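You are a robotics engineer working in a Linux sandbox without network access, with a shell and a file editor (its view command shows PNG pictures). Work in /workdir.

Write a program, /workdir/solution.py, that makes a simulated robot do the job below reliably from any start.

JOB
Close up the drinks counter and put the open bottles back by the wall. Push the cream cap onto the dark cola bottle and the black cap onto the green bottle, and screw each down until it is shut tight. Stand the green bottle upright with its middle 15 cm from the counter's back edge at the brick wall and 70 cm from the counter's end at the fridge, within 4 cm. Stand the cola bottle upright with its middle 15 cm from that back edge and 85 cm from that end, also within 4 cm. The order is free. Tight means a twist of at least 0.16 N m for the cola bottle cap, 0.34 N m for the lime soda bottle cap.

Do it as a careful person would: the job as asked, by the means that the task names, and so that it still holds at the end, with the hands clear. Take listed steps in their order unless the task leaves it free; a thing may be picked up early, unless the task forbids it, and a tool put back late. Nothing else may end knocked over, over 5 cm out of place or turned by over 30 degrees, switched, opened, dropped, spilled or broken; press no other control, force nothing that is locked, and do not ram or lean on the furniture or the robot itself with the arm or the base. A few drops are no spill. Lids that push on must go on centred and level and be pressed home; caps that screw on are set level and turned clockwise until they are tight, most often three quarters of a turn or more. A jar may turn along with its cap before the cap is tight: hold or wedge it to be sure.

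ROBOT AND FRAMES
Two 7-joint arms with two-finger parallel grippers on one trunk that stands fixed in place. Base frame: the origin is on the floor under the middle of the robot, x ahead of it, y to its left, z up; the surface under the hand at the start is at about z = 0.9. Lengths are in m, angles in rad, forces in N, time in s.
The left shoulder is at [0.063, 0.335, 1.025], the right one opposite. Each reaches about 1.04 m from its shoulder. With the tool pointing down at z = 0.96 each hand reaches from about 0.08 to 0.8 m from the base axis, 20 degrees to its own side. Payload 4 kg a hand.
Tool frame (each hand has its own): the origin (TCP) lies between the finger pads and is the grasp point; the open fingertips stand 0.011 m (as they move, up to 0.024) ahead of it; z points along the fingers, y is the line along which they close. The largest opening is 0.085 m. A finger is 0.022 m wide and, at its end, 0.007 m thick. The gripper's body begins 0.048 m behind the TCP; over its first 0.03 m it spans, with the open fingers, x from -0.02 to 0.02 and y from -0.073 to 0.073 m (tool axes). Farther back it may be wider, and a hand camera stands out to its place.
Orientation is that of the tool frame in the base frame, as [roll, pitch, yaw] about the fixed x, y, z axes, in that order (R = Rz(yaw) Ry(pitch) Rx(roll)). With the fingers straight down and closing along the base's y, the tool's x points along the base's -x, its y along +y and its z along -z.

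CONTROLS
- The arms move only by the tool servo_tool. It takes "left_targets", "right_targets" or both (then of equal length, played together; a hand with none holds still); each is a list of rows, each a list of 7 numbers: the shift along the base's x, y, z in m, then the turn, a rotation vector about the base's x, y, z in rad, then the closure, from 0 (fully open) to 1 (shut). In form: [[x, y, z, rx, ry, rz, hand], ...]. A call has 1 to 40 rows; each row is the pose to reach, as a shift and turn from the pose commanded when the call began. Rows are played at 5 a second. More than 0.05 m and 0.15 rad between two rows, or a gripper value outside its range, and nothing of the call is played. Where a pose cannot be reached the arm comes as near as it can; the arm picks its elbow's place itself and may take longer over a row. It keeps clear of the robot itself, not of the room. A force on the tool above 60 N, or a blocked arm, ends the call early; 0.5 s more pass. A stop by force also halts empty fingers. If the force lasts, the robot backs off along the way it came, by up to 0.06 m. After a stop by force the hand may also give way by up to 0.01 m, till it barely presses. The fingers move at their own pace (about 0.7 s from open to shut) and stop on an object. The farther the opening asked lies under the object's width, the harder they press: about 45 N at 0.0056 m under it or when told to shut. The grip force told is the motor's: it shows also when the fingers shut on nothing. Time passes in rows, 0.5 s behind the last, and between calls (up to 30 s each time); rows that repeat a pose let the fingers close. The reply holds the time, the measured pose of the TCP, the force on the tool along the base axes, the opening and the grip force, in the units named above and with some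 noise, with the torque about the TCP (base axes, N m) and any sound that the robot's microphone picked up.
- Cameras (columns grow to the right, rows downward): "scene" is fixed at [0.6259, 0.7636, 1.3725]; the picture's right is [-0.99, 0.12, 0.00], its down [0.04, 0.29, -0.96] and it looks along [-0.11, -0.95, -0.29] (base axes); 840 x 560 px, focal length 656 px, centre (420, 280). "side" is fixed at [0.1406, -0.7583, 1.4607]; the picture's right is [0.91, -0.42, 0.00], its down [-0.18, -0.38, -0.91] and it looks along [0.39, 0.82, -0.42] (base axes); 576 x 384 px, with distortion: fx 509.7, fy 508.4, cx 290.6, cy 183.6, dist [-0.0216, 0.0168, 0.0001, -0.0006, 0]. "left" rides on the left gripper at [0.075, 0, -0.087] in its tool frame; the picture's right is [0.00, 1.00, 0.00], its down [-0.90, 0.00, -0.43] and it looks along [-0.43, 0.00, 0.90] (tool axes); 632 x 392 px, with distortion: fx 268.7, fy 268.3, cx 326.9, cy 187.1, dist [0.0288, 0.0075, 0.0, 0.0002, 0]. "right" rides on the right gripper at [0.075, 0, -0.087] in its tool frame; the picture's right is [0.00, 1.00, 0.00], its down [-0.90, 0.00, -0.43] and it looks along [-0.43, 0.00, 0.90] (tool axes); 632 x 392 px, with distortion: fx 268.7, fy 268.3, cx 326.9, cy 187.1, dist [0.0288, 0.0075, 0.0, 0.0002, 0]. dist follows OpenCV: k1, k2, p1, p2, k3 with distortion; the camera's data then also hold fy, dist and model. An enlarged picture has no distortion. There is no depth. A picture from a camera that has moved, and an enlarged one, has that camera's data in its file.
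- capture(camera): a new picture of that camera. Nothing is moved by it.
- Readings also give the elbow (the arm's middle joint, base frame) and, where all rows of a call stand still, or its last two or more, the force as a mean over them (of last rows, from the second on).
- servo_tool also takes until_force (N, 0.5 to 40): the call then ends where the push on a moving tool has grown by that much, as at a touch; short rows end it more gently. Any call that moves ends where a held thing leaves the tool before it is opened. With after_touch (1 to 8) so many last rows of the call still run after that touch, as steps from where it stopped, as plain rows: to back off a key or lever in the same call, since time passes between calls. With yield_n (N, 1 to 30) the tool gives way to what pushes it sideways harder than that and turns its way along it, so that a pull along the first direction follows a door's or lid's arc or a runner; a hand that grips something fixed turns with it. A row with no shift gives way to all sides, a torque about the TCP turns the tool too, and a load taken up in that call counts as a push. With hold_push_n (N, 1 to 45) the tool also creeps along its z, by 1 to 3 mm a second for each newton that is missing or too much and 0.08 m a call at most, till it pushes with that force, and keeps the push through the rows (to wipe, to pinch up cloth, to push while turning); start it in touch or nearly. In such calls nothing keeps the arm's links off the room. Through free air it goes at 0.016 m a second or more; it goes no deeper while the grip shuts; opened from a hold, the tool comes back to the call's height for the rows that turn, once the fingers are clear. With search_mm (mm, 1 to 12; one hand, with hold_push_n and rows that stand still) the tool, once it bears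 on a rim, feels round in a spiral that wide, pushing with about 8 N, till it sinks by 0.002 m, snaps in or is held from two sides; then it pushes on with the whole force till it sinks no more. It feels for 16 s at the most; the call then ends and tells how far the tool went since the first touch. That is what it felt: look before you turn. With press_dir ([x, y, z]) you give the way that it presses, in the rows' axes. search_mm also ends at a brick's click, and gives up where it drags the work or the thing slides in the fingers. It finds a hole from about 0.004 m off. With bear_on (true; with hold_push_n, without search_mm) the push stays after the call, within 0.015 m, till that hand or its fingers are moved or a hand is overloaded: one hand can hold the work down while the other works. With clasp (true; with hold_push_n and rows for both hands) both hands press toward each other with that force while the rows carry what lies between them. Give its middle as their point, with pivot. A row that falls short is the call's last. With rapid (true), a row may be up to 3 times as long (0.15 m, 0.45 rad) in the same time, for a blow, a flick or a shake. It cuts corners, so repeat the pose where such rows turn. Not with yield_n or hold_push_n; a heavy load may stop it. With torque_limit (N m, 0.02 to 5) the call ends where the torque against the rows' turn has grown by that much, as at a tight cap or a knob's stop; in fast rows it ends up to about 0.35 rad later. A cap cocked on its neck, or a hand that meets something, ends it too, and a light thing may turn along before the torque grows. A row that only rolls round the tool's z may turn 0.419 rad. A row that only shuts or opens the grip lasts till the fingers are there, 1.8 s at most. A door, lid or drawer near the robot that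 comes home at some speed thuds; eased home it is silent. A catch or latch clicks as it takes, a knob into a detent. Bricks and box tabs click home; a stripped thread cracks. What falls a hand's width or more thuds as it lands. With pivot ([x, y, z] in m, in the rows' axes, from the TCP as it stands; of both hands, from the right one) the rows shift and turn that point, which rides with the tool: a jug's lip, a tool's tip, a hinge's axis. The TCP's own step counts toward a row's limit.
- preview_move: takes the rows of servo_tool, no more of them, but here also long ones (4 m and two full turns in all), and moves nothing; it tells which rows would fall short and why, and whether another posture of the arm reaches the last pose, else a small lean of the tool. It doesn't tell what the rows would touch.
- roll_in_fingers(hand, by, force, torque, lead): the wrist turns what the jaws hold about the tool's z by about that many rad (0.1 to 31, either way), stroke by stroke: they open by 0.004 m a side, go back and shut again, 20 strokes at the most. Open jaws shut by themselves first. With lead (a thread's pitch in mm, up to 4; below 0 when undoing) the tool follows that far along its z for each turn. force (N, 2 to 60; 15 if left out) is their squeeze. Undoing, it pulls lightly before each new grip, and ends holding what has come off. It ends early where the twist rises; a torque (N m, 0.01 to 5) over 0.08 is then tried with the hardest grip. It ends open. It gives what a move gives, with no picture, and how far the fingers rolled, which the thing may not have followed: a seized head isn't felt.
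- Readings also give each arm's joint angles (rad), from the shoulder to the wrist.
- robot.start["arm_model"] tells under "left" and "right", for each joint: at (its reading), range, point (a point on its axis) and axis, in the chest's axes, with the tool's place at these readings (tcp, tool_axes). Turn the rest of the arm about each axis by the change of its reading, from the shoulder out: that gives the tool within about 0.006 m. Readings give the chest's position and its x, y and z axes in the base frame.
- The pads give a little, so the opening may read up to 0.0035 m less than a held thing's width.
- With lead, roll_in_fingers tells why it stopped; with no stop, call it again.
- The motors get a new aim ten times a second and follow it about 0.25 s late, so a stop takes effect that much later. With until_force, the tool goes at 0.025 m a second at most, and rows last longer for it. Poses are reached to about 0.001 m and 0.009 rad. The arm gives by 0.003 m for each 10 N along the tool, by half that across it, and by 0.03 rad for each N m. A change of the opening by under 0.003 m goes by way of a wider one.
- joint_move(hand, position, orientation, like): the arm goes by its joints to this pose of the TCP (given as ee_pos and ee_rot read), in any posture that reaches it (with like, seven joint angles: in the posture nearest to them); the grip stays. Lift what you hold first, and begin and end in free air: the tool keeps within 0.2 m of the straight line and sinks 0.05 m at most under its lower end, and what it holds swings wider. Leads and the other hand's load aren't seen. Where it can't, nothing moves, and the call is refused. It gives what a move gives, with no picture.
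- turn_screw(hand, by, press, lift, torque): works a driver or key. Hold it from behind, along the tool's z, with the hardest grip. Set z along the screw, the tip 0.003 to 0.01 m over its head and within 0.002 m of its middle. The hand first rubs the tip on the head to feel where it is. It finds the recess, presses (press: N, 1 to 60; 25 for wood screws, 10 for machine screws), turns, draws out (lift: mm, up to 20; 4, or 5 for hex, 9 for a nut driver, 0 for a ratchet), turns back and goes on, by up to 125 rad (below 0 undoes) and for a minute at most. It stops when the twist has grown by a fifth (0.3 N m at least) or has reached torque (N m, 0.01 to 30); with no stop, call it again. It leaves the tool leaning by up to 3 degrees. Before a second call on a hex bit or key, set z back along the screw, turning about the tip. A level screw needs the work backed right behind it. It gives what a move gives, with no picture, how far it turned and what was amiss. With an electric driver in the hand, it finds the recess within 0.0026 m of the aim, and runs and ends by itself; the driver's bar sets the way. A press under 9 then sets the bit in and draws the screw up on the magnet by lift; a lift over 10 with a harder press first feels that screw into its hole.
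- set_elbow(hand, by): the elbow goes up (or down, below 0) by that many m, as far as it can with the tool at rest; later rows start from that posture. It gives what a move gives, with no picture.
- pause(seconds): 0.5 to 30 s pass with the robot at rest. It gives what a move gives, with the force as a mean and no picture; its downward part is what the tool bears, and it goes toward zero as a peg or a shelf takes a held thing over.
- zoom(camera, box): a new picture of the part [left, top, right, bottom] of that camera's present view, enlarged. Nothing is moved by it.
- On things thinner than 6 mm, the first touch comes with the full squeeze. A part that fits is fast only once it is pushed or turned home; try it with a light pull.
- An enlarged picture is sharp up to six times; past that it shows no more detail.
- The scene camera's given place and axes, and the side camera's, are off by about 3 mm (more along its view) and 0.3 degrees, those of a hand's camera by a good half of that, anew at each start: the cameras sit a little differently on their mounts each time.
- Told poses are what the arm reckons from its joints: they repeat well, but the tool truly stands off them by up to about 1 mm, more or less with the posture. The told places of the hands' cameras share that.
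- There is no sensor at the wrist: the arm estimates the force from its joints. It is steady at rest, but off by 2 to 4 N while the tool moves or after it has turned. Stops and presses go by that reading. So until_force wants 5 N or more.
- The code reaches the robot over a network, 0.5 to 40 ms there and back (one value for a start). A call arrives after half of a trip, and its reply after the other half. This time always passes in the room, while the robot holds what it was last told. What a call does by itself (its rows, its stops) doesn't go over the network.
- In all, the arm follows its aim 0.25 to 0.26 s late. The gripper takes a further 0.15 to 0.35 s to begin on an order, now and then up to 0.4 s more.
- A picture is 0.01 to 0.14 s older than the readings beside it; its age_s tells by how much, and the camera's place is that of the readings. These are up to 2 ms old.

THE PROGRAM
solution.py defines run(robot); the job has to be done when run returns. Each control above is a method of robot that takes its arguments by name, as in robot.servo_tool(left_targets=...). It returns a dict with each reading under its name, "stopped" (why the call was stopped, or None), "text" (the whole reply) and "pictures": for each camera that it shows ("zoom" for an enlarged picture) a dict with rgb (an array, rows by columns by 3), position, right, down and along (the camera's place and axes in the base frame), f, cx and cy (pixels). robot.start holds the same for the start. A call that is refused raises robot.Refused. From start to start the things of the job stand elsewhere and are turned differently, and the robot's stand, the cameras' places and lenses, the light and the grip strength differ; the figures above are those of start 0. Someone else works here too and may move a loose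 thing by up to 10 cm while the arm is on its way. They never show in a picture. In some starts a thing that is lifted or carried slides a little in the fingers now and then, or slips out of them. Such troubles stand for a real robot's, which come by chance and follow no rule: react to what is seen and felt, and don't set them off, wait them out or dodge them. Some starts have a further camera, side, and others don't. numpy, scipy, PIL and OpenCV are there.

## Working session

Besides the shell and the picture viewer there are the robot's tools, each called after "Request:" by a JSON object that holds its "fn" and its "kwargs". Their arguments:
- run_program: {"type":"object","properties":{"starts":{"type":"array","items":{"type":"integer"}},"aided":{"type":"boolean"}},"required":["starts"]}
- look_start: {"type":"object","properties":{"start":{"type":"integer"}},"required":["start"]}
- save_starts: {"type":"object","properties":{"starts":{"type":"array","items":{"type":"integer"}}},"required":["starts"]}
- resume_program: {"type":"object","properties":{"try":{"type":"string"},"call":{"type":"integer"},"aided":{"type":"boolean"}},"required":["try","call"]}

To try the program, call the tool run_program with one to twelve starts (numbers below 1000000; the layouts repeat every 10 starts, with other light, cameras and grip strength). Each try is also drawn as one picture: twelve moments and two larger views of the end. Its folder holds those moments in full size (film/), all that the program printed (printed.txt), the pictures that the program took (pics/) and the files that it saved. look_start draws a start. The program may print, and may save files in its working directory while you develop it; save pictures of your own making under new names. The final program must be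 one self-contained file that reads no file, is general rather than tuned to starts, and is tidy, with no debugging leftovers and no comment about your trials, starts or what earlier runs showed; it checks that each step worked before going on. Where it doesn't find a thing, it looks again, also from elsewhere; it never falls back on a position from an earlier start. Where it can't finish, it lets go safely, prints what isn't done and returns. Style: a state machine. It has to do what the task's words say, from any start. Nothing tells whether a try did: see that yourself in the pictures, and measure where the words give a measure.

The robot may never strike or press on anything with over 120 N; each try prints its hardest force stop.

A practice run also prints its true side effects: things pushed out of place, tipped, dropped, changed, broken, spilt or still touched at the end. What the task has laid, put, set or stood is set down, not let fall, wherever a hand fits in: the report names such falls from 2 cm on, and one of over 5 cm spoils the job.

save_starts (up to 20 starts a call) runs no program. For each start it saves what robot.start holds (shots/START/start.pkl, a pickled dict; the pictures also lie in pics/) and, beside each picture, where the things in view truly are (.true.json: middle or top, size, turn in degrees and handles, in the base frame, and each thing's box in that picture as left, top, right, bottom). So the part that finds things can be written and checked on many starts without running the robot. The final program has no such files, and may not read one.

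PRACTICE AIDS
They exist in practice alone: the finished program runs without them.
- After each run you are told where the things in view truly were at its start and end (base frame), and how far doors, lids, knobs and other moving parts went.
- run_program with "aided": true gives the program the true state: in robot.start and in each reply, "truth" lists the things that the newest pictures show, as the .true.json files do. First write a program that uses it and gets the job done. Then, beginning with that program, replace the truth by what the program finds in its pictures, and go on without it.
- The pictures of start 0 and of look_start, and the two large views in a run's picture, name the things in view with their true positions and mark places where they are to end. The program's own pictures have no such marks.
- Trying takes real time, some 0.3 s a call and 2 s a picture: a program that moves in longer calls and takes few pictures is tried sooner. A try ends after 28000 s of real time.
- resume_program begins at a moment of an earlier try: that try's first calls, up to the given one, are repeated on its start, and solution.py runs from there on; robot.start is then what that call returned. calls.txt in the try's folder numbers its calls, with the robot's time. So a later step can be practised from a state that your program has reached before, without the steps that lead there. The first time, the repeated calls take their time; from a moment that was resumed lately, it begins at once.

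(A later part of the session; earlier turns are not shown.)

```bash
cd /workdir; cat src/c_counter.py src/d_arms.py
```

```text
# ---------------------------------------------------------------- the counter

def find_wall(first, second):
    """The brick wall as (distance, heading of its normal): the plane on which two views show
    the same joints. None if they agree on none."""
    def joints(view):
        light = np.log(view.cues["light"] + 0.05)
        return cv2.GaussianBlur(light, (0, 0), 1.5)

    pictures = [(view, joints(view)) for view in (first, second)]
    patch = mesh(np.arange(-0.5, 0.4, 0.005), np.arange(0.13, 0.32, 0.005))

    def agreement(distance, heading):
        flat = distance * along(heading) + patch[..., :1] * along(heading + DOWN)
        points = above(flat, 0.0) + patch[..., 1:] * UP
        slopes, shown = [], True
        for view, picture in pictures:
            pixels = view.project(points)
            shown = shown & ndimage.binary_erosion(view.sample(view.open, pixels) > 0.99)
            slopes.append(np.clip(np.gradient(view.sample(picture, pixels), axis=0), -0.08, 0.08))
        if shown.sum() < 600:
            return 0.0
        return np.corrcoef(slopes[0][shown], slopes[1][shown])[0, 1]

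    guesses = mesh(np.arange(0.8, 1.35, 0.008), np.arange(-0.2, 0.21, 0.04)).reshape(-1, 2)
    best = max(guesses, key=lambda guess: agreement(*guess))
    guesses = best + mesh(np.arange(-0.01, 0.011, 0.002), np.arange(-0.04, 0.041, 0.005)).reshape(-1, 2)
    best = max(guesses, key=lambda guess: agreement(*guess))
    return best if agreement(*best) > 0.5 else None


def find_end(views, wall):
    """How far along the wall the counter ends at the fridge: a straight step, square to the wall
    and at the counter's height in two views, from the light top to something darker or bluer."""
    distance, heading = wall
    depths, lengths = distance - np.arange(0.04, 0.58, 0.004), np.arange(-1.2, -0.4, 0.002)
    grid = mesh(depths, lengths)
    points = above(grid[..., :1] * along(heading) + grid[..., 1:] * along(heading + DOWN), 0.0)
    support = []
    for view in views:
        pixels = view.project(points)
        light, warmth, tint = (ndimage.uniform_filter(view.sample(view.cues[cue], pixels), (5, 2))
                               for cue in ("light", "warmth", "tint"))
        tone = np.log(light + 0.05) + 1.5 * warmth
        step = np.roll(tone, -3, 1) - np.roll(tone, 3, 1)
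        top = (light > 0.4) & (tint < 0.1) & (view.sample(view.open, pixels) > 0.99)
        even = ndimage.maximum_filter1d(tone, 12, 1) - ndimage.minimum_filter1d(tone, 12, 1) < 0.2
        inside = np.roll(ndimage.minimum_filter1d(top, 12, 1) & even, -10, 1)
        outside = np.roll(view.sample(view.open, pixels) > 0.99, 6, 1)
        edge = ramp(step, 0.08, 0.25) * inside * outside * (step >= ndimage.maximum_filter1d(step, 9, 1))
        edge = ndimage.minimum_filter1d(ndimage.maximum_filter1d(edge, 5, 1), 6, 0)
        support.append(ndimage.gaussian_filter1d(edge.sum(0) * 0.004, 1.5))
    support = np.sort(support, axis=0)
    shared = np.sqrt(support[-1] * support[-2])
    return lengths[shared.argmax()] if shared.max() > 0.03 else None


CELL = 0.01
CLUTTER_HEIGHT = 0.2
FLOOR_PLAN = mesh(np.arange(-0.1, 1.3, CELL), np.arange(-0.9, 0.9, CELL))


def bare_counter(view):
    """The pixels that show nothing but counter: large, even, colourless areas."""
    light = np.log(cv2.GaussianBlur(view.cues["light"], (0, 0), 0.8) + 0.05)
    slope = np.hypot(*np.gradient(light))
    even = ((slope < 0.045) & (view.cues["light"] > 0.4) & view.open
            & (cv2.blur(view.cues["tint"], (3, 3)) < 0.09))
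    labels, count = ndimage.label(ndimage.binary_erosion(even, iterations=2))
    sizes = np.bincount(labels.ravel(), minlength=count + 1)
    sizes[0] = 0
    return ndimage.binary_dilation((sizes > max(0.3 * sizes.max(), 1))[labels], iterations=3)


def find_front(views, wall):
    """How far from the robot, towards the wall, the counter begins."""
    depths = np.arange(0.0, 0.5, CELL)
    grid = mesh(depths, np.arange(-0.3, 0.3, CELL))
    points = above(grid[..., :1] * along(wall[1]) + grid[..., 1:] * along(wall[1] + DOWN), 0.0)
    share = np.any([view.sample(bare_counter(view), view.project(points)) > 0.5 for view in views], axis=0).mean(1)
    return depths[np.argmax(share > 0.6 * share.max())]


def find_clutter(views, known_balls, wall, front):
    """The cells of the floor plan where something else may stand: every view that looks through the
    air above them shows something other than bare counter, or, higher up, something coloured."""
    masks = [view.open & ~view.covered_by(known_balls) for view in views]
    bare = [bare_counter(view) for view in views]
    colourless = [cv2.dilate(view.cues["tint"], np.ones((5, 5), np.uint8)) < 0.22 for view in views]

    def filled(height, empty, least_views):
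        points = above(FLOOR_PLAN, height)
        free, seen = (np.zeros(FLOOR_PLAN.shape[:2], int) for _ in range(2))
        for view, mask, nothing in zip(views, masks, empty):
            pixels = view.project(points)
            behind = points + (points - view.position) * height / (view.position[2] - COUNTER_Z - height)
            free += view.sample(nothing & view.open, pixels) > 0.5
            seen += (view.sample(mask, pixels) > 0.99) & (behind[..., :2] @ along(wall[1]) > front + 0.02)
        return (seen >= least_views) & (free == 0)

    clutter = ndimage.binary_opening(filled(0.04, bare, 1))
    clutter |= filled(0.08, bare, 1) & ndimage.binary_dilation(clutter, iterations=2)
    for height in np.arange(0.11, CLUTTER_HEIGHT, 0.015):
        clutter |= filled(height, colourless, 2)
    return ndimage.binary_dilation(clutter) | (FLOOR_PLAN @ along(wall[1]) > wall[0] - 0.03)


def find_clear_lids(views, known_balls):
    """Cells of the floor plan under flat, clear, round things, of which only a faint rim shows."""
    step = 0.0025
    spots = mesh(np.arange(0.1, 1.1, step), np.arange(-0.7, 0.7, step))
    total, count = np.zeros(spots.shape[:2]), np.zeros(spots.shape[:2])
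    for view in views:
        pixels = view.project(above(spots, 0.005))
        light = cv2.GaussianBlur(view.sample(np.log(view.cues["light"] + 0.05), pixels), (0, 0), 0.7)
        ridge = cv2.blur(ndimage.grey_closing(light, 5) - ndimage.grey_opening(light, 5), (3, 3)) + 1e-3
        shown = view.sample(view.open & ~view.covered_by(known_balls), pixels) > 0.99
        shown = ndimage.binary_erosion(shown & (norm(spots - view.position[:2]) < 0.45), iterations=4)
        if shown.any():
            total += shown * np.log(ridge / np.median(ridge[shown]))
            count += shown
    lines = np.clip(total / np.maximum(count, 1), -0.3, 0.8)
    covered = np.zeros(FLOOR_PLAN.shape[:2], bool)
    reach = norm(mesh(*[np.arange(-36, 37) * step] * 2))
    for radius in np.arange(0.04, 0.071, step):
        rim, inner, outer = (np.abs(reach - radius - offset) < step for offset in (0.0, -0.014, 0.014))
        rim, inner, outer = (cv2.filter2D(lines, -1, band / band.sum()) for band in (rim, inner, outer))
        for centre in spots[rim - np.maximum(inner, outer) > 0.38]:
            if norm(known_balls[:, :2] - centre).min(initial=1.0) > radius + 0.01:
                covered |= norm(FLOOR_PLAN - centre) < radius + 0.005
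    return covered


class Counter:
    """The counter top: its edges, and the things on it that are no part of the job."""

    def __init__(self, wall, end, front, clutter, lids):
        self.wall, self.end, self.front = wall, end, front
        self.to_clutter = self._distances(clutter)
        self.to_lids = self._distances(clutter | lids)

    @staticmethod
    def _distances(cells):
        return CELL * (ndimage.distance_transform_edt(~cells) - ndimage.distance_transform_edt(cells))

    @staticmethod
    def _look_up(distances, xy):
        index = np.moveaxis((xy - FLOOR_PLAN[0, 0]) / CELL, -1, 0)
        return ndimage.map_coordinates(distances, index, order=1, mode="nearest")

    def place(self, from_end):
        distance, heading = self.wall
        return (distance - FROM_WALL) * along(heading) + (self.end + from_end) * along(heading + DOWN)

    def room(self, balls, bottles):
        """How far each set of balls stays from the clutter and from these bottles."""
        xy, height, radius = balls[..., :2], balls[..., 2] - COUNTER_Z, balls[..., 3]
        room = np.maximum(self._look_up(self.to_clutter, xy), height - CLUTTER_HEIGHT)
        for bottle in bottles:
            room = np.minimum(room, np.maximum(norm(xy - bottle.xy) - bottle.radius, height - bottle.top))
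        return (room - radius).min(axis=-1)

    def bare_around(self, xy):
        """How far the counter's top is bare around these spots."""
        return np.minimum(self._look_up(self.to_lids, xy), xy @ along(self.wall[1]) - self.front)


# ---------------------------------------------------------------- the arms

WIDEST = 0.085
ROWS_PER_SECOND = 5


class Hitch(Exception):
    """A step did not come out as it should."""


class Arm:
    """One arm's geometry, with the elbow kept up."""

    def __init__(self, hand, start):
        model = start["arm_model"][hand]
        chest, chest_axes = np.array(start["chest position"]), np.array(start["chest axes"])
        self.zero = np.array(model["at"])
        self.limits = np.array(model["range"]).T
        self.points = chest + np.array(model["point"]) @ chest_axes
        self.axes = np.array(model["axis"]) @ chest_axes
        self.tcp = chest + np.array(model["tcp"]) @ chest_axes
        self.tool = (np.array(model["tool_axes"]) @ chest_axes).T
        self.shoulder = self.points[1]
        self.upper_arm, self.forearm, self.hand = norm(np.diff([*self.points[1::2], self.tcp], axis=0))

    def wrist(self, pose):
        return pose[..., :3] - self.hand * tool_axes(pose)[..., 2]

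    def elbow(self, pose):
        reach = self.wrist(pose) - self.shoulder
        length = norm(reach)[..., None]
        out = reach / length
        up = UP - out * out[..., 2:]
        part = (self.upper_arm ** 2 - self.forearm ** 2 + length ** 2) / (2 * length)
        rise = np.sqrt(np.maximum(self.upper_arm ** 2 - part ** 2, 0.0))
        return self.shoulder + part * out + rise * up / (norm(up)[..., None] + 1e-9)

    def twist(self, pose):
        """How far the hand's heading is turned from the line of the arm."""
        return wrap(pose[..., 3] - bearing(self.wrist(pose) - self.shoulder))

    def unwound(self, pose):
        """The same pose, with the heading counted as the wrist has to turn to it."""
        return np.array([*pose[:3], bearing(self.wrist(pose) - self.shoulder) + self.twist(pose), pose[4]])

    def ease(self, pose):
        """1 for poses well inside the joints' range and away from a straight wrist, 0 at the limit."""
        wrist = self.wrist(pose)
        reach = norm(wrist - self.shoulder)
        straight = np.sum((wrist - self.elbow(pose)) * tool_axes(pose)[..., 2], axis=-1) / self.forearm
        bend = np.arccos(np.clip(straight, -1, 1))
        spare_twist = np.where(pose[..., 4] > 1.0, 2.9, 2.4) - np.abs(self.twist(pose))
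        off_other_shoulder = norm(wrist[..., :2] - self.shoulder[:2] * (1, -1))
        return np.min([ramp(reach, 0.26, 0.31), ramp(reach, 0.7, 0.65), ramp(bend, 0.25, 0.45),
                       ramp(bend, 1.99, 1.85), ramp(spare_twist, 0.0, 0.3), ramp(wrist[..., 0], 0.1, 0.16),
                       ramp(off_other_shoulder, 0.2, 0.3)], axis=0)

    def balls(self, pose, gap=WIDEST, elbow=None):
        """Balls that enclose the fingers, the hand with its camera, and the arm."""
        finger = [(0, gap / 2 + 0.004, 0.005, 0.012), (0, gap / 2 + 0.008, -0.018, 0.016),
                  (0, gap / 4 + 0.03, -0.045, 0.022), (0, 0.046, -0.075, 0.028)]
        body = [(0.077, 0, -0.1, 0.033), (0.05, 0, -0.16, 0.048)]
        local = np.vstack([finger, np.multiply(finger, (1, -1, 1, 1)), body,
                           beads((0, 0, -0.1), (0, 0, -self.hand), 0.05, 6)])
        centres = pose[..., None, :3] + local[:, :3] @ np.swapaxes(tool_axes(pose), -1, -2)
        radii = np.broadcast_to(local[:, 3:], centres.shape[:-1] + (1,))
        elbow = self.elbow(pose) if elbow is None else np.asarray(elbow)
        return np.concatenate([np.concatenate([centres, radii], axis=-1), beads(self.wrist(pose), elbow, 0.06, 6),
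                               beads(elbow, self.shoulder, 0.065, 7)], axis=-2)

    def _forward(self, angles):
        turn, shift, points, axes = np.eye(3), np.zeros(3), [], []
        turns = Rotation.from_rotvec(self.axes * (angles - self.zero)[:, None]).as_matrix()
        for point, axis, joint in zip(self.points, self.axes, turns):
            points.append(turn @ point + shift)
            axes.append(turn @ axis)
            shift, turn = shift + turn @ (point - joint @ point), turn @ joint
        return turn @ self.tcp + shift, turn @ self.tool, np.array(points), np.array(axes)

    def posture(self, pose):
        """Joint angles for the pose: the upper arm untwisted, the wrist of a level hand bent upward."""
        swivel, found = bearing(self.wrist(pose) - self.shoulder) * self.axes[0, 2], []
        for wrist in ((0, 1.5, 0), (0, 1.5, 2), (0, 1.5, -2), (0, -1, 0), (1.5, -1.3, 0), (-1.5, -1.3, 0)):
            angles = np.array([swivel, 0.5, 0.0, 1.6, *wrist])
            for _ in range(40):
                tcp, tool, points, axes = self._forward(angles)
                error = np.append(pose[:3] - tcp, Rotation.from_matrix(tool_axes(pose) @ tool.T).as_rotvec())
                if norm(error) < 1e-3:
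                    found.append(angles)
                    break
                jacobian = np.vstack([np.cross(axes, tcp - points).T, axes.T]) * (np.arange(7) != 2)
                step = jacobian.T @ np.linalg.solve(jacobian @ jacobian.T + 1e-3 * np.eye(6), error)
                angles = np.clip(angles + step / max(1.0, 2 * np.abs(step).max()), *self.limits)
        if not found:
            raise Hitch("a pose is out of reach")
        level = pose[4] < 0.2
        return min(found, key=lambda angles: angles[5] if level else abs(angles[4]))


class Hands:
    """The robot's controls, in terms of hand poses; every free move is checked to have arrived."""

    def __init__(self, robot):
        self.robot = robot
        self.reading = robot.start
        self.arm = {hand: Arm(hand, robot.start) for hand in HANDS}
        self.closure = dict.fromkeys(HANDS, 0.0)

    def call(self, control, **arguments):
        try:
            self.reading = getattr(self.robot, control)(**arguments)
        except self.robot.Refused as refusal:
            raise Hitch(f"{control} was refused: {refusal}") from None
        return self.reading

    def read(self, hand, name):
        return np.array(self.reading[f"{hand}_{name}"], float)

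    def gap(self, hand):
        return float(self.read(hand, "finger_gap"))

    def tool(self, hand):
        return Rotation.from_euler("xyz", self.read(hand, "ee_rot")).as_matrix()

    def pose(self, hand):
        x, y, z = self.tool(hand).T
        return self.arm[hand].unwound(np.array([*self.read(hand, "ee_pos"), bearing(y) + DOWN, np.arctan2(-z[2], x[2])]))

    def balls(self, hand):
        return self.arm[hand].balls(self.pose(hand), self.gap(hand), self.read(hand, "elbow"))

    def look(self, hand):
        picture = self.robot.capture(camera=hand)["pictures"][hand]
        return View(picture, self.balls(OTHER[hand]) + (0, 0, 0, 0.004), self.gap(hand))

    def play(self, hand, moves, **guards):
        """Rows of (shift, turn) from the present pose. Returns why they were stopped, or None."""
        rows = [[*map(float, move), self.closure[hand]] for move in moves]
        return self.call("servo_tool", **{f"{hand}_targets": rows}, **guards)["stopped"]

    def grip(self, hand, gap):
        self.closure[hand] = float(1 - gap / WIDEST)
        self.play(hand, np.zeros((2, 6)))

    def glide(self, hand, *poses, speed=0.2, spin=0.65):
        """Along straight lines through the poses, starting and stopping gently."""
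        self._follow(hand, poses, speed, spin)
        if norm(self.read(hand, "ee_pos") - poses[-1][:3]) > 0.004:
            self._follow(hand, poses[-1:], 0.05, spin)
        self._check_arrival(hand, poses[-1])

    def swing(self, hand, pose):
        """By the joints, high over the counter, into the arm's usual posture."""
        arm, now = self.arm[hand], self.pose(hand)
        if abs(pose[4] - now[4]) > 1.1:
            self.swing(hand, (now + arm.unwound(pose)) / 2)
        orientation = Rotation.from_matrix(tool_axes(pose)).as_euler("xyz")
        self.call("joint_move", hand=hand, position=pose[:3].tolist(), orientation=orientation.tolist(),
                  like=arm.posture(pose).tolist())
        self._check_arrival(hand, pose)

    def raise_elbow(self, hand):
        sunk = self.arm[hand].elbow(self.pose(hand))[2] - self.read(hand, "elbow")[2]
        if sunk > 0.004:
            self.call("set_elbow", hand=hand, by=float(sunk))

    def feel_down(self, hand, depth, force=6.0):
        """Slowly down by `depth` at most. Tells whether the hand or its load came to bear on something."""
        steps = np.linspace(0, -depth, min(int(depth / 0.001), 38) + 2)[1:]
        return self.play(hand, np.outer(steps, (0, 0, 1, 0, 0, 0)), until_force=force) is not None

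    def _follow(self, hand, poses, speed, spin):
        way = np.array([self.pose(hand)] + [self.arm[hand].unwound(pose) for pose in poses])
        steps = np.diff(way, axis=0)
        times = np.append(0.0, np.cumsum(np.maximum(norm(steps[:, :3]) / speed, norm(steps[:, 3:]) / spin) + 1e-6))
        count = int(np.ceil(times[-1] * ROWS_PER_SECOND)) + 2
        paces = np.minimum(np.minimum(np.arange(count), np.arange(count)[::-1]) + 1, 3)
        ticks = np.cumsum(paces) / paces.sum() * times[-1]
        rows = np.column_stack([np.interp(ticks, times, column) for column in way.T])
        position, tool = way[0, :3], self.tool(hand)
        while len(rows):
            turns = Rotation.from_matrix(tool_axes(rows[:40]) @ tool.T).as_rotvec()
            count = int(np.cumprod(norm(turns) < 2.9).sum())
            stopped = self.play(hand, np.hstack([rows[:count, :3] - position, turns[:count]]))
            if stopped:
                raise Hitch(f"the {hand} hand was stopped: {stopped}")
            position, tool, rows = rows[count - 1, :3], tool_axes(rows[count - 1]), rows[count:]

    def _check_arrival(self, hand, pose):
        turn = Rotation.from_matrix(tool_axes(pose) @ self.tool(hand).T).magnitude()
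        if norm(self.read(hand, "ee_pos") - pose[:3]) > 0.008 or turn > 0.06:
            raise Hitch(f"the {hand} hand fell short of its pose")
```

```bash
cd /workdir; cat src/e_plan.py; sed -n 1,200p src/f_job.py
```

```text
# ---------------------------------------------------------------- planning

HOLD_HEIGHT, HOLD_PITCH = 0.07, 0.12      # how a bottle is held from the side
STANDOFF = 0.06                           # how far before a bottle the open hand comes down
CAP_GRIP_HEIGHT, CAP_OPENING = 0.025, 0.056
LEANT_BACK, LEANT_AHEAD = 2.16, 0.6       # pitches a quarter turn apart, to tip a cap
OVER_BOTTLES = 0.25
NO_WAY = (np.inf, None)


def holding(spot, back=0.0, height=HOLD_HEIGHT):
    """The pose of a hand that holds a bottle at spot = (x, y, heading), or stands back from it."""
    return pose_at(spot[..., :2] - back * along(spot[..., 2]), height, spot[..., 2], HOLD_PITCH)


def hovering(arm, spot):
    """The pose, clear over the bottles, from which the open hand comes down before the spot."""
    dipped = holding(spot, STANDOFF, 0.3)
    raised = dipped - (0, 0, 0, 0, 0.17)
    return np.where((arm.ease(dipped) >= arm.ease(raised))[..., None], dipped, raised)


def over(arm, xy, height, heading):
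    """The pose of a hand that points down at xy, drawn in as far as its reach at that height asks."""
    out = xy - arm.shoulder[:2]
    reach = np.sqrt(0.69 ** 2 - (COUNTER_Z + height + arm.hand - arm.shoulder[2]) ** 2)
    return pose_at(arm.shoulder[:2] + out * min(1.0, reach / norm(out)), height, heading, DOWN)


def crowding(room, enough):
    return ramp(room, enough, 0.0) ** 2


class Routes:
    """The ways along which one hand can carry a bottle just over the counter, on a lattice of
    spots (x, y, heading). A way costs more the nearer it passes to things and to the arm's limits."""

    STEP, TURN = 0.02, 0.15

    def __init__(self, arm, counter, bottles, bottle, caps):
        self.arm, self.counter, self.bottle = arm, counter, bottle
        self.others = [other for other in bottles if other is not bottle]
        x, y = bottle.xy % self.STEP
        lattice = mesh(x + np.arange(0.12, 1.1, self.STEP), y + np.arange(-0.6, 0.6, self.STEP),
                       np.arange(-2.4, 2.41, self.TURN))
        usable = arm.ease(holding(lattice)) > 0
        spots = lattice[usable]
        room = self._room(spots)
        for cap_xy in caps:
            room = np.minimum(room, norm(spots[:, :2] - cap_xy) - bottle.radius - CAP_RADIUS + 0.008)
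        usable[usable] = room > 0.003
        self.spots, room = lattice[usable], room[room > 0.003]
        toll = (1 + 20 * crowding(room, 0.05) + 3 * crowding(arm.ease(holding(self.spots)), 1.0)
                + 8 * crowding(counter.bare_around(self.spots[:, :2]) - bottle.radius, 0.03))
        self.graph = self._link(usable, toll)

    def _room(self, spots, back=0.0):
        room = self.counter.room(self.arm.balls(holding(spots, back)), self.others)
        body = beads(above(spots[:, :2], 0.0), above(spots[:, :2], 0.0), self.bottle.radius - 0.005, 1)
        return np.minimum(room, self.counter.room(body, self.others))

    def _link(self, usable, toll):
        number = np.full(usable.shape, -1)
        number[usable] = np.arange(len(toll))
        number = np.pad(number, 1, constant_values=-1)
        cells, links = np.argwhere(usable) + 1, []
        for step in mesh(*[(-1, 0, 1)] * 3).reshape(-1, 3)[:13]:
            ends = number[tuple((cells + step).T)]
            starts, ends = np.flatnonzero(ends >= 0), ends[ends >= 0]
            length = norm(step * (self.STEP, self.STEP, 0.15 * self.TURN))
            links.append((length * (toll[starts] + toll[ends]) / 2, starts, ends))
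        costs, starts, ends = map(np.concatenate, zip(*links))
        return sparse.csr_matrix((costs, (starts, ends)), shape=(len(toll) + 1,) * 2)

    def at(self, spot):
        """Entry costs for a hand that already holds the bottle at this spot."""
        apart = norm((self.spots - spot) / (self.STEP, self.STEP, self.TURN))
        return np.where(apart < 1.5, apart, np.inf)

    def doors(self, xy):
        """Entry costs of the spots at xy where the open hand can come to the bottle or leave it."""
        costs = np.full(len(self.spots), np.inf)
        here = np.abs(self.spots[:, :2] - xy).max(axis=1) <= 0.501 * self.STEP
        spots = self.spots[here]
        room = np.min([self._room(spots, back) for back in (0.0, STANDOFF / 2, STANDOFF)], axis=0)
        ease = np.minimum(self.arm.ease(holding(spots, STANDOFF)), 2 * self.arm.ease(hovering(self.arm, spots)))
        toll = 2 * crowding(room, 0.06) + 0.5 * crowding(ease, 1.0)
        costs[here] = np.where((room > 0.005) & (ease > 0), toll, np.inf)
        return costs

    def spread(self, entry_costs):
        """The cost of every spot from the entries, and each spot's predecessor on the way there."""
        entries, source = np.flatnonzero(np.isfinite(entry_costs)), len(self.spots)
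        links = sparse.csr_matrix((entry_costs[entries] + 1e-6, (np.full(len(entries), source), entries)),
                                  shape=self.graph.shape)
        costs, before = dijkstra(self.graph + links, directed=False, indices=source, return_predecessors=True)
        return costs[:-1], before

    def way(self, before, last):
        chain = [last]
        while before[chain[-1]] < len(self.spots):
            chain.append(before[chain[-1]])
        way = self.spots[chain[::-1]]
        for _ in range(2):
            way[1:-1] = (way[:-2] + 2 * way[1:-1] + way[2:]) / 4
        return way

    def _cheapest(self, costs, before):
        return (costs.min(), self.way(before, costs.argmin())) if np.isfinite(costs).any() else NO_WAY

    def to_goal(self, entry_costs):
        """(cost, way) to the bottle's goal."""
        costs, before = self.spread(entry_costs)
        cost, way = self._cheapest(costs + self.doors(self.bottle.goal), before)
        if way is not None:
            way[-1, :2] = self.bottle.goal
        return cost, way

    def to_work_spot(self, entry_costs, capper):
        """(cost, way) to a spot where the other arm can fetch the cap and screw it on."""
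        cap_xy, xy = self.bottle.cap_xy, self.spots[:, :2]
        costs, before = self.spread(entry_costs)
        ease = capper.ease(pose_at(xy, OVER_BOTTLES + 0.01, bearing(xy - capper.shoulder[:2]), DOWN))
        space = np.min([self.counter.bare_around(xy) - 0.035, self._room(self.spots, STANDOFF) - 0.005]
                       + [norm(xy - other.xy) - 0.1 for other in self.others], axis=0)
        own_ease = self.arm.ease(np.array([holding(self.spots, STANDOFF), hovering(self.arm, self.spots)])).min(axis=0)
        onward = np.minimum(self.spread(self.doors(self.bottle.goal))[0], 4.0)
        costs = costs + onward + crowding(space, 0.05) + 0.5 * crowding(ease, 1.0) + 0.3 * crowding(own_ease, 0.5)
        costs += 2 * crowding(xy[:, 0] - self.counter.front, 0.14)
        costs[(ease <= 0) | (space <= 0) | (own_ease <= 0)] = np.inf
        if cap_xy is None:
            return self._cheapest(costs, before)
        pitch = LEANT_BACK if self.bottle.cap_overturned else DOWN
        most_room = cap_grasp(capper, self.counter, self.others, cap_xy, pitch=pitch)[1]
        holders = self.arm.balls(holding(self.spots), 2 * self.bottle.radius)
        off_cap = norm(holders[..., :2] - cap_xy).min(axis=1) - 0.1
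        arms_crossed = (xy[:, 1] - cap_xy[1]) * np.sign(capper.shoulder[1])
        costs += crowding(off_cap, 0.06) + 1.5 * ramp(arms_crossed, 0.0, 0.3)
        costs[(off_cap < 0) | (most_room <= 0.008)] = np.inf
        best, least = None, np.inf
        ranked = np.argsort(costs)
        for index in np.append(ranked[:100], ranked[100:10000:13]):
            if costs[index] + 5 * crowding(most_room, 0.05) >= least:
                break
            bottles = self.others + [replace(self.bottle, xy=xy[index])]
            room = cap_grasp(capper, self.counter, bottles, cap_xy, holders[index], pitch)[1]
            cost = costs[index] + 5 * crowding(room, 0.05)
            if room > 0.008 and cost < least:
                best, least = index, cost
        return NO_WAY if best is None else (least, self.way(before, best))

    def to_open_space(self, entry_costs, things):
        """(cost, way) to a spot between the arms that is far from all these places."""
        costs, before = self.spread(entry_costs)
        xy = self.spots[:, :2]
        space = np.min([self.counter.bare_around(xy) + 0.1] + [norm(xy - thing) for thing in things], axis=0)
        return self._cheapest(costs + 20 * crowding(space, 0.2) + 4 * norm(xy - (0.58, 0.0)), before)


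def cap_grasp(arm, counter, bottles, cap_xy, holder_balls=None, pitch=DOWN, headings=None):
    """The heading with which the hand best comes down to a cap and pitches there, and the room that this leaves."""
    if headings is None:
        headings = bearing(cap_xy - arm.shoulder[:2]) + np.arange(2.6, -2.7, -0.4)
    poses = np.array([pose_at(cap_xy, height, headings, dip) for height in (CAP_GRIP_HEIGHT, 0.065)
                      for dip in {DOWN, (DOWN + pitch) / 2, pitch}]
                     + [over(arm, cap_xy, height, headings) for height in (0.15, OVER_BOTTLES)])
    balls = arm.balls(poses, CAP_OPENING)
    room = counter.room(balls, bottles)
    if holder_balls is not None:
        room = np.minimum(room, gap_between(balls, holder_balls) - 0.015)
    room = np.minimum(room, 0.1 * arm.ease(poses)).min(axis=0)
    best = np.argmax(np.minimum(room, 0.05) - 0.0008 * np.arange(len(room)))
    return headings[best], room[best]


# ---------------------------------------------------------------- the job

CARRY_LIFT = 0.016
SIGHTING_GAP = 0.055          # of the TCP over a neck ring or a cap's middle while they are measured
NECK_OPENING = 0.044          # of the fingers round a cap that sits on its neck
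HALF_SQUEEZE = 0.0042         # so far under a thing's width the fingers press with part of their force
WOUND_UP = 2.7                # the wrist's twist before a clockwise stroke
ALL_OVER = (0.6, 0.0), 0.6      # the middle and half width of the square that is searched
LEAST_CAP_SCORE = 0.3
LEAST_CONTRAST = 0.6
MOST_GOES = 8
MOST_HITCHES = 14

PARKED = (0.2, 0.56, 1.24, 0.5, DOWN)
READY = (0.66, 0.26, 1.25, -0.15, 0.05)
LOOK_DOWN = (0.45, 0.22, 1.24, 0.0, 1.47)
LOOK_AHEAD = (0.52, 0.2, 1.25, 0.0, 0.95)
LOOK_AT_WALL = {"left": (0.56, 0.16, 1.23, -0.2, 0.25), "right": (0.56, -0.16, 1.23, -0.2, 0.25)}
LOOK_AT_END = (0.46, -0.36, 1.25, -0.9, 0.55)
FROM_ELSEWHERE = np.array([(0, 0, 0, 0, 0), (-0.08, -0.04, 0, -0.35, 0), (0.01, 0.1, -0.01, 0.3, 0)])


def mirrored(hand, pose):
    """A pose given for the left hand, for either."""
    return np.multiply(pose, (1, SIDE[hand], 1, SIDE[hand], 1))


def clockwise(angle, rows):
    return np.outer(np.linspace(0, angle, rows + 1)[1:], (0, 0, 0, 0, 0, -1))


class Job:
    """The state machine. A state is a method that returns the next state, or None at the end.
    A state whose check fails raises Hitch; the hands then let go safely and look afresh."""

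    def __init__(self, robot):
        self.hands = Hands(robot)
        self.bottles = job_bottles()
        self.wall = self.end = self.counter = None
        self.surveys = 0                    # in a row, each from other lookouts
        self.goes = 0                       # at a cap that has moved or lies wrongly
        self.bottle = self.holder = self.capper = None
        self.spot = None                    # (x, y, heading) of the holding hand at the bottle
        self.holds_bottle = self.holds_cap = False
        self.camera_error = None            # of the capping hand, along its tool's x and y
        self.cap_as_gripped = None

    def run(self):
        state, hitches = self.survey, 0
        while state and hitches <= MOST_HITCHES + 1:
            try:
                state = state()
            except Hitch as hitch:
                print(f"{state.__name__}: {hitch}")
                state, hitches = self.let_go, hitches + 1
            if state == self.survey and hitches >= MOST_HITCHES:
                break
        for bottle in self.bottles:
            if not bottle.tight:
                print(f"Not done: the {bottle.cap_name} is not tight on the {bottle.name}.")
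            if not bottle.in_place:
                print(f"Not done: the {bottle.name} was not seen standing at its place by the wall.")

    # ---- states

    def survey(self):
        """Find the bottles, the loose caps, the clutter and the counter's edges."""
        hands, shift = self.hands, FROM_ELSEWHERE[self.surveys]
        self.surveys += 1
        views = {}
        for hand in HANDS:
            hands.grip(hand, WIDEST)
            lookouts = [mirrored(hand, LOOK_DOWN + shift), mirrored(hand, LOOK_AHEAD + shift),
                        LOOK_AT_WALL[hand] + shift * (1, -0.5, 1, 0.3, 0)]
            for k in (0, 1, 2) if hands.pose(hand)[4] > 0.8 else (2, 1, 0):
                views[hand, k] = self.look_from(hand, lookouts[k])
        if self.end is None:
            self.wall = find_wall(views["left", 2], views["right", 2])
            at_end = self.look_from("right", LOOK_AT_END + shift * (1, 0.5, 1, 0.3, 0))
            if self.wall is not None:
                self.end = find_end([views["left", 2], views["right", 1], views["right", 2], at_end], self.wall)
            note("edges", self.wall, self.end)
        views = list(views.values())
        missing = self.find_things(views) + ["counter's edges"] * (self.end is None)
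        if missing:
            print("survey: not found:", ", ".join(missing))
            if self.end is None or self.survey_again():
                return self.survey_again()
        known = np.vstack([self.bottle_balls(0.012)] + [np.append(above(xy, 0.007), 0.03) for xy in self.loose_caps()])
        front = find_front(views, self.wall)
        self.counter = Counter(self.wall, self.end, front, find_clutter(views, known, self.wall, front),
                               find_clear_lids(views, known))
        for bottle in self.bottles:
            bottle.goal = self.counter.place(bottle.from_end)
        return self.plan

    def plan(self):
        """Choose the bottle to deal with, the hand that holds it and the side to take it from."""
        to_do = [bottle for bottle in self.bottles if not (bottle.tight and bottle.in_place)]
        if not to_do:
            return None
        options = []
        for bottle in (each for each in to_do if each.xy is not None and (each.cap_on or each.cap_xy is not None)):
            for hand in HANDS:
                routes = Routes(self.hands.arm[hand], self.counter, self.seen_bottles(), bottle, self.loose_caps())
                cost, way, _ = self.next_leg(routes, hand, routes.doors(bottle.xy))
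                note("option", bottle.name, hand, cost)
                if way is not None:
                    options.append((cost + bottle.setbacks[hand], bottle, hand, way[0]))
        if not options:
            print("plan: no safe way to a bottle was found")
            return self.survey_again()
        _, self.bottle, self.holder, self.spot = min(options, key=lambda option: option[0])
        self.capper, self.surveys = OTHER[self.holder], 0
        self.bottle.setbacks[self.holder] += 0.4
        return self.take_bottle

    def take_bottle(self):
        """Come down before the bottle, watching it all the way, and close the fingers on its body."""
        hands, hand, bottle = self.hands, self.holder, self.bottle
        hands.swing(self.capper, mirrored(self.capper, PARKED))
        hands.swing(hand, mirrored(hand, READY))
        hands.swing(hand, hovering(hands.arm[hand], self.spot))
        ahead = along(self.spot[2])
        for height, slack in ((0.25, 0.024), (0.19, 0.01), (0.13, 0.01), (HOLD_HEIGHT, 0.01)):
            hands.glide(hand, holding(self.spot, STANDOFF, height), speed=0.15)
            view = hands.look(hand)
            if height > 0.15:
                xy, contrast = fit_neck(view, bottle, slack + 0.006)
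                score = search([view], bottle_pattern(bottle), xy, 0.0)[1] * (contrast > LEAST_CONTRAST)
                note("approach ring", bottle.name, xy, score, contrast)
            else:
                xy, score = search([view], bottle_pattern(bottle), bottle.xy, 0.024)
                note("approach", bottle.name, xy, score)
                xy -= np.clip((xy - bottle.xy) @ ahead, -0.012, 0.012) * ahead
            if score < bottle.least_score / 2 or norm(xy - bottle.xy) > slack:
                raise Hitch(f"the {bottle.name} is no longer where it was")
            bottle.xy = self.spot[:2] = xy
        hands.glide(hand, holding(self.spot, 0.045), holding(self.spot), speed=0.08)
        self.grip_bottle()
        return self.carry

    def carry(self):
        """Carry the bottle, low over the counter, to the work spot or to its goal and stand it there."""
        hands, hand = self.hands, self.holder
        self.follow_loose_things([self.look_from(self.capper, mirrored(self.capper, LOOK_DOWN)), hands.look(hand)])
        routes = Routes(hands.arm[hand], self.counter, self.seen_bottles(), self.bottle, self.loose_caps())
        _, way, then = self.next_leg(routes, hand, routes.at(self.spot))
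        if way is None:
            raise Hitch(f"there is no clear way for the {self.bottle.name}")
        note("way", way[0], way[-1], len(way))
        if len(way) > 1:
            way[0] = self.spot
            lifted = holding(way, height=HOLD_HEIGHT + CARRY_LIFT)
            hands.glide(hand, lifted[0], speed=0.04)
            self.check_bottle_held()
            hands.glide(hand, *lifted[1:], speed=0.1, spin=0.4)
            self.check_bottle_held()
            hands.raise_elbow(hand)
            if not self.stand_bottle():
                return self.let_go
            if then == self.sight_neck:
                hands.glide(hand, holding(self.spot), speed=0.04)
                self.grip_bottle()
        return then

    def sight_neck(self):
        """Two looks from opposite sides give the neck's true place and the camera's own error."""
        hands, hand, bottle = self.hands, self.capper, self.bottle
        hands.grip(hand, CAP_OPENING)
        hands.glide(hand, self.over_neck(OVER_BOTTLES, WOUND_UP - np.pi))
        sightings = []
        for twist in (WOUND_UP - np.pi, WOUND_UP):
            pose = self.over_neck(bottle.height - RING_DEPTH + SIGHTING_GAP, twist)
            hands.glide(hand, pose)
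            xy, contrast = fit_neck(hands.look(hand), bottle)
            note("ring", bottle.name, xy, contrast)
            if contrast < LEAST_CONTRAST:
                raise Hitch(f"the neck of the {bottle.name} was not found")
            sightings.append(xy)
        bottle.xy = np.mean(sightings, axis=0)
        self.camera_error = (sightings[-1] - bottle.xy) @ tool_axes(pose)[:2, :2]
        note("neck", bottle.name, bottle.xy, self.camera_error)
        if norm(self.camera_error) > 0.009:
            raise Hitch(f"the views of the {bottle.name}'s neck disagree")
        return self.run_down if bottle.cap_on else self.fetch_cap

    def fetch_cap(self):
        """Come down over the cap, watching it all the way, pick it up and bring it over the neck."""
        hands, hand, bottle = self.hands, self.capper, self.bottle
        arm, heading = hands.arm[hand], self.cap_heading()
        hands.glide(hand, self.risen(hand), over(arm, bottle.cap_xy, OVER_BOTTLES, heading))
        for height in (0.15, CAP_HEIGHT / 2 + SIGHTING_GAP, 0.042):
            pose = over(arm, bottle.cap_xy, height, heading)
            hands.glide(hand, pose)
            view = hands.look(hand)
            xy, score = search([view], cap_pattern(bottle), bottle.cap_xy, 0.13, self.bottle_balls(0.004))
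            if score < LEAST_CAP_SCORE:
                raise Hitch(f"the {bottle.cap_name} is no longer where it was")
```

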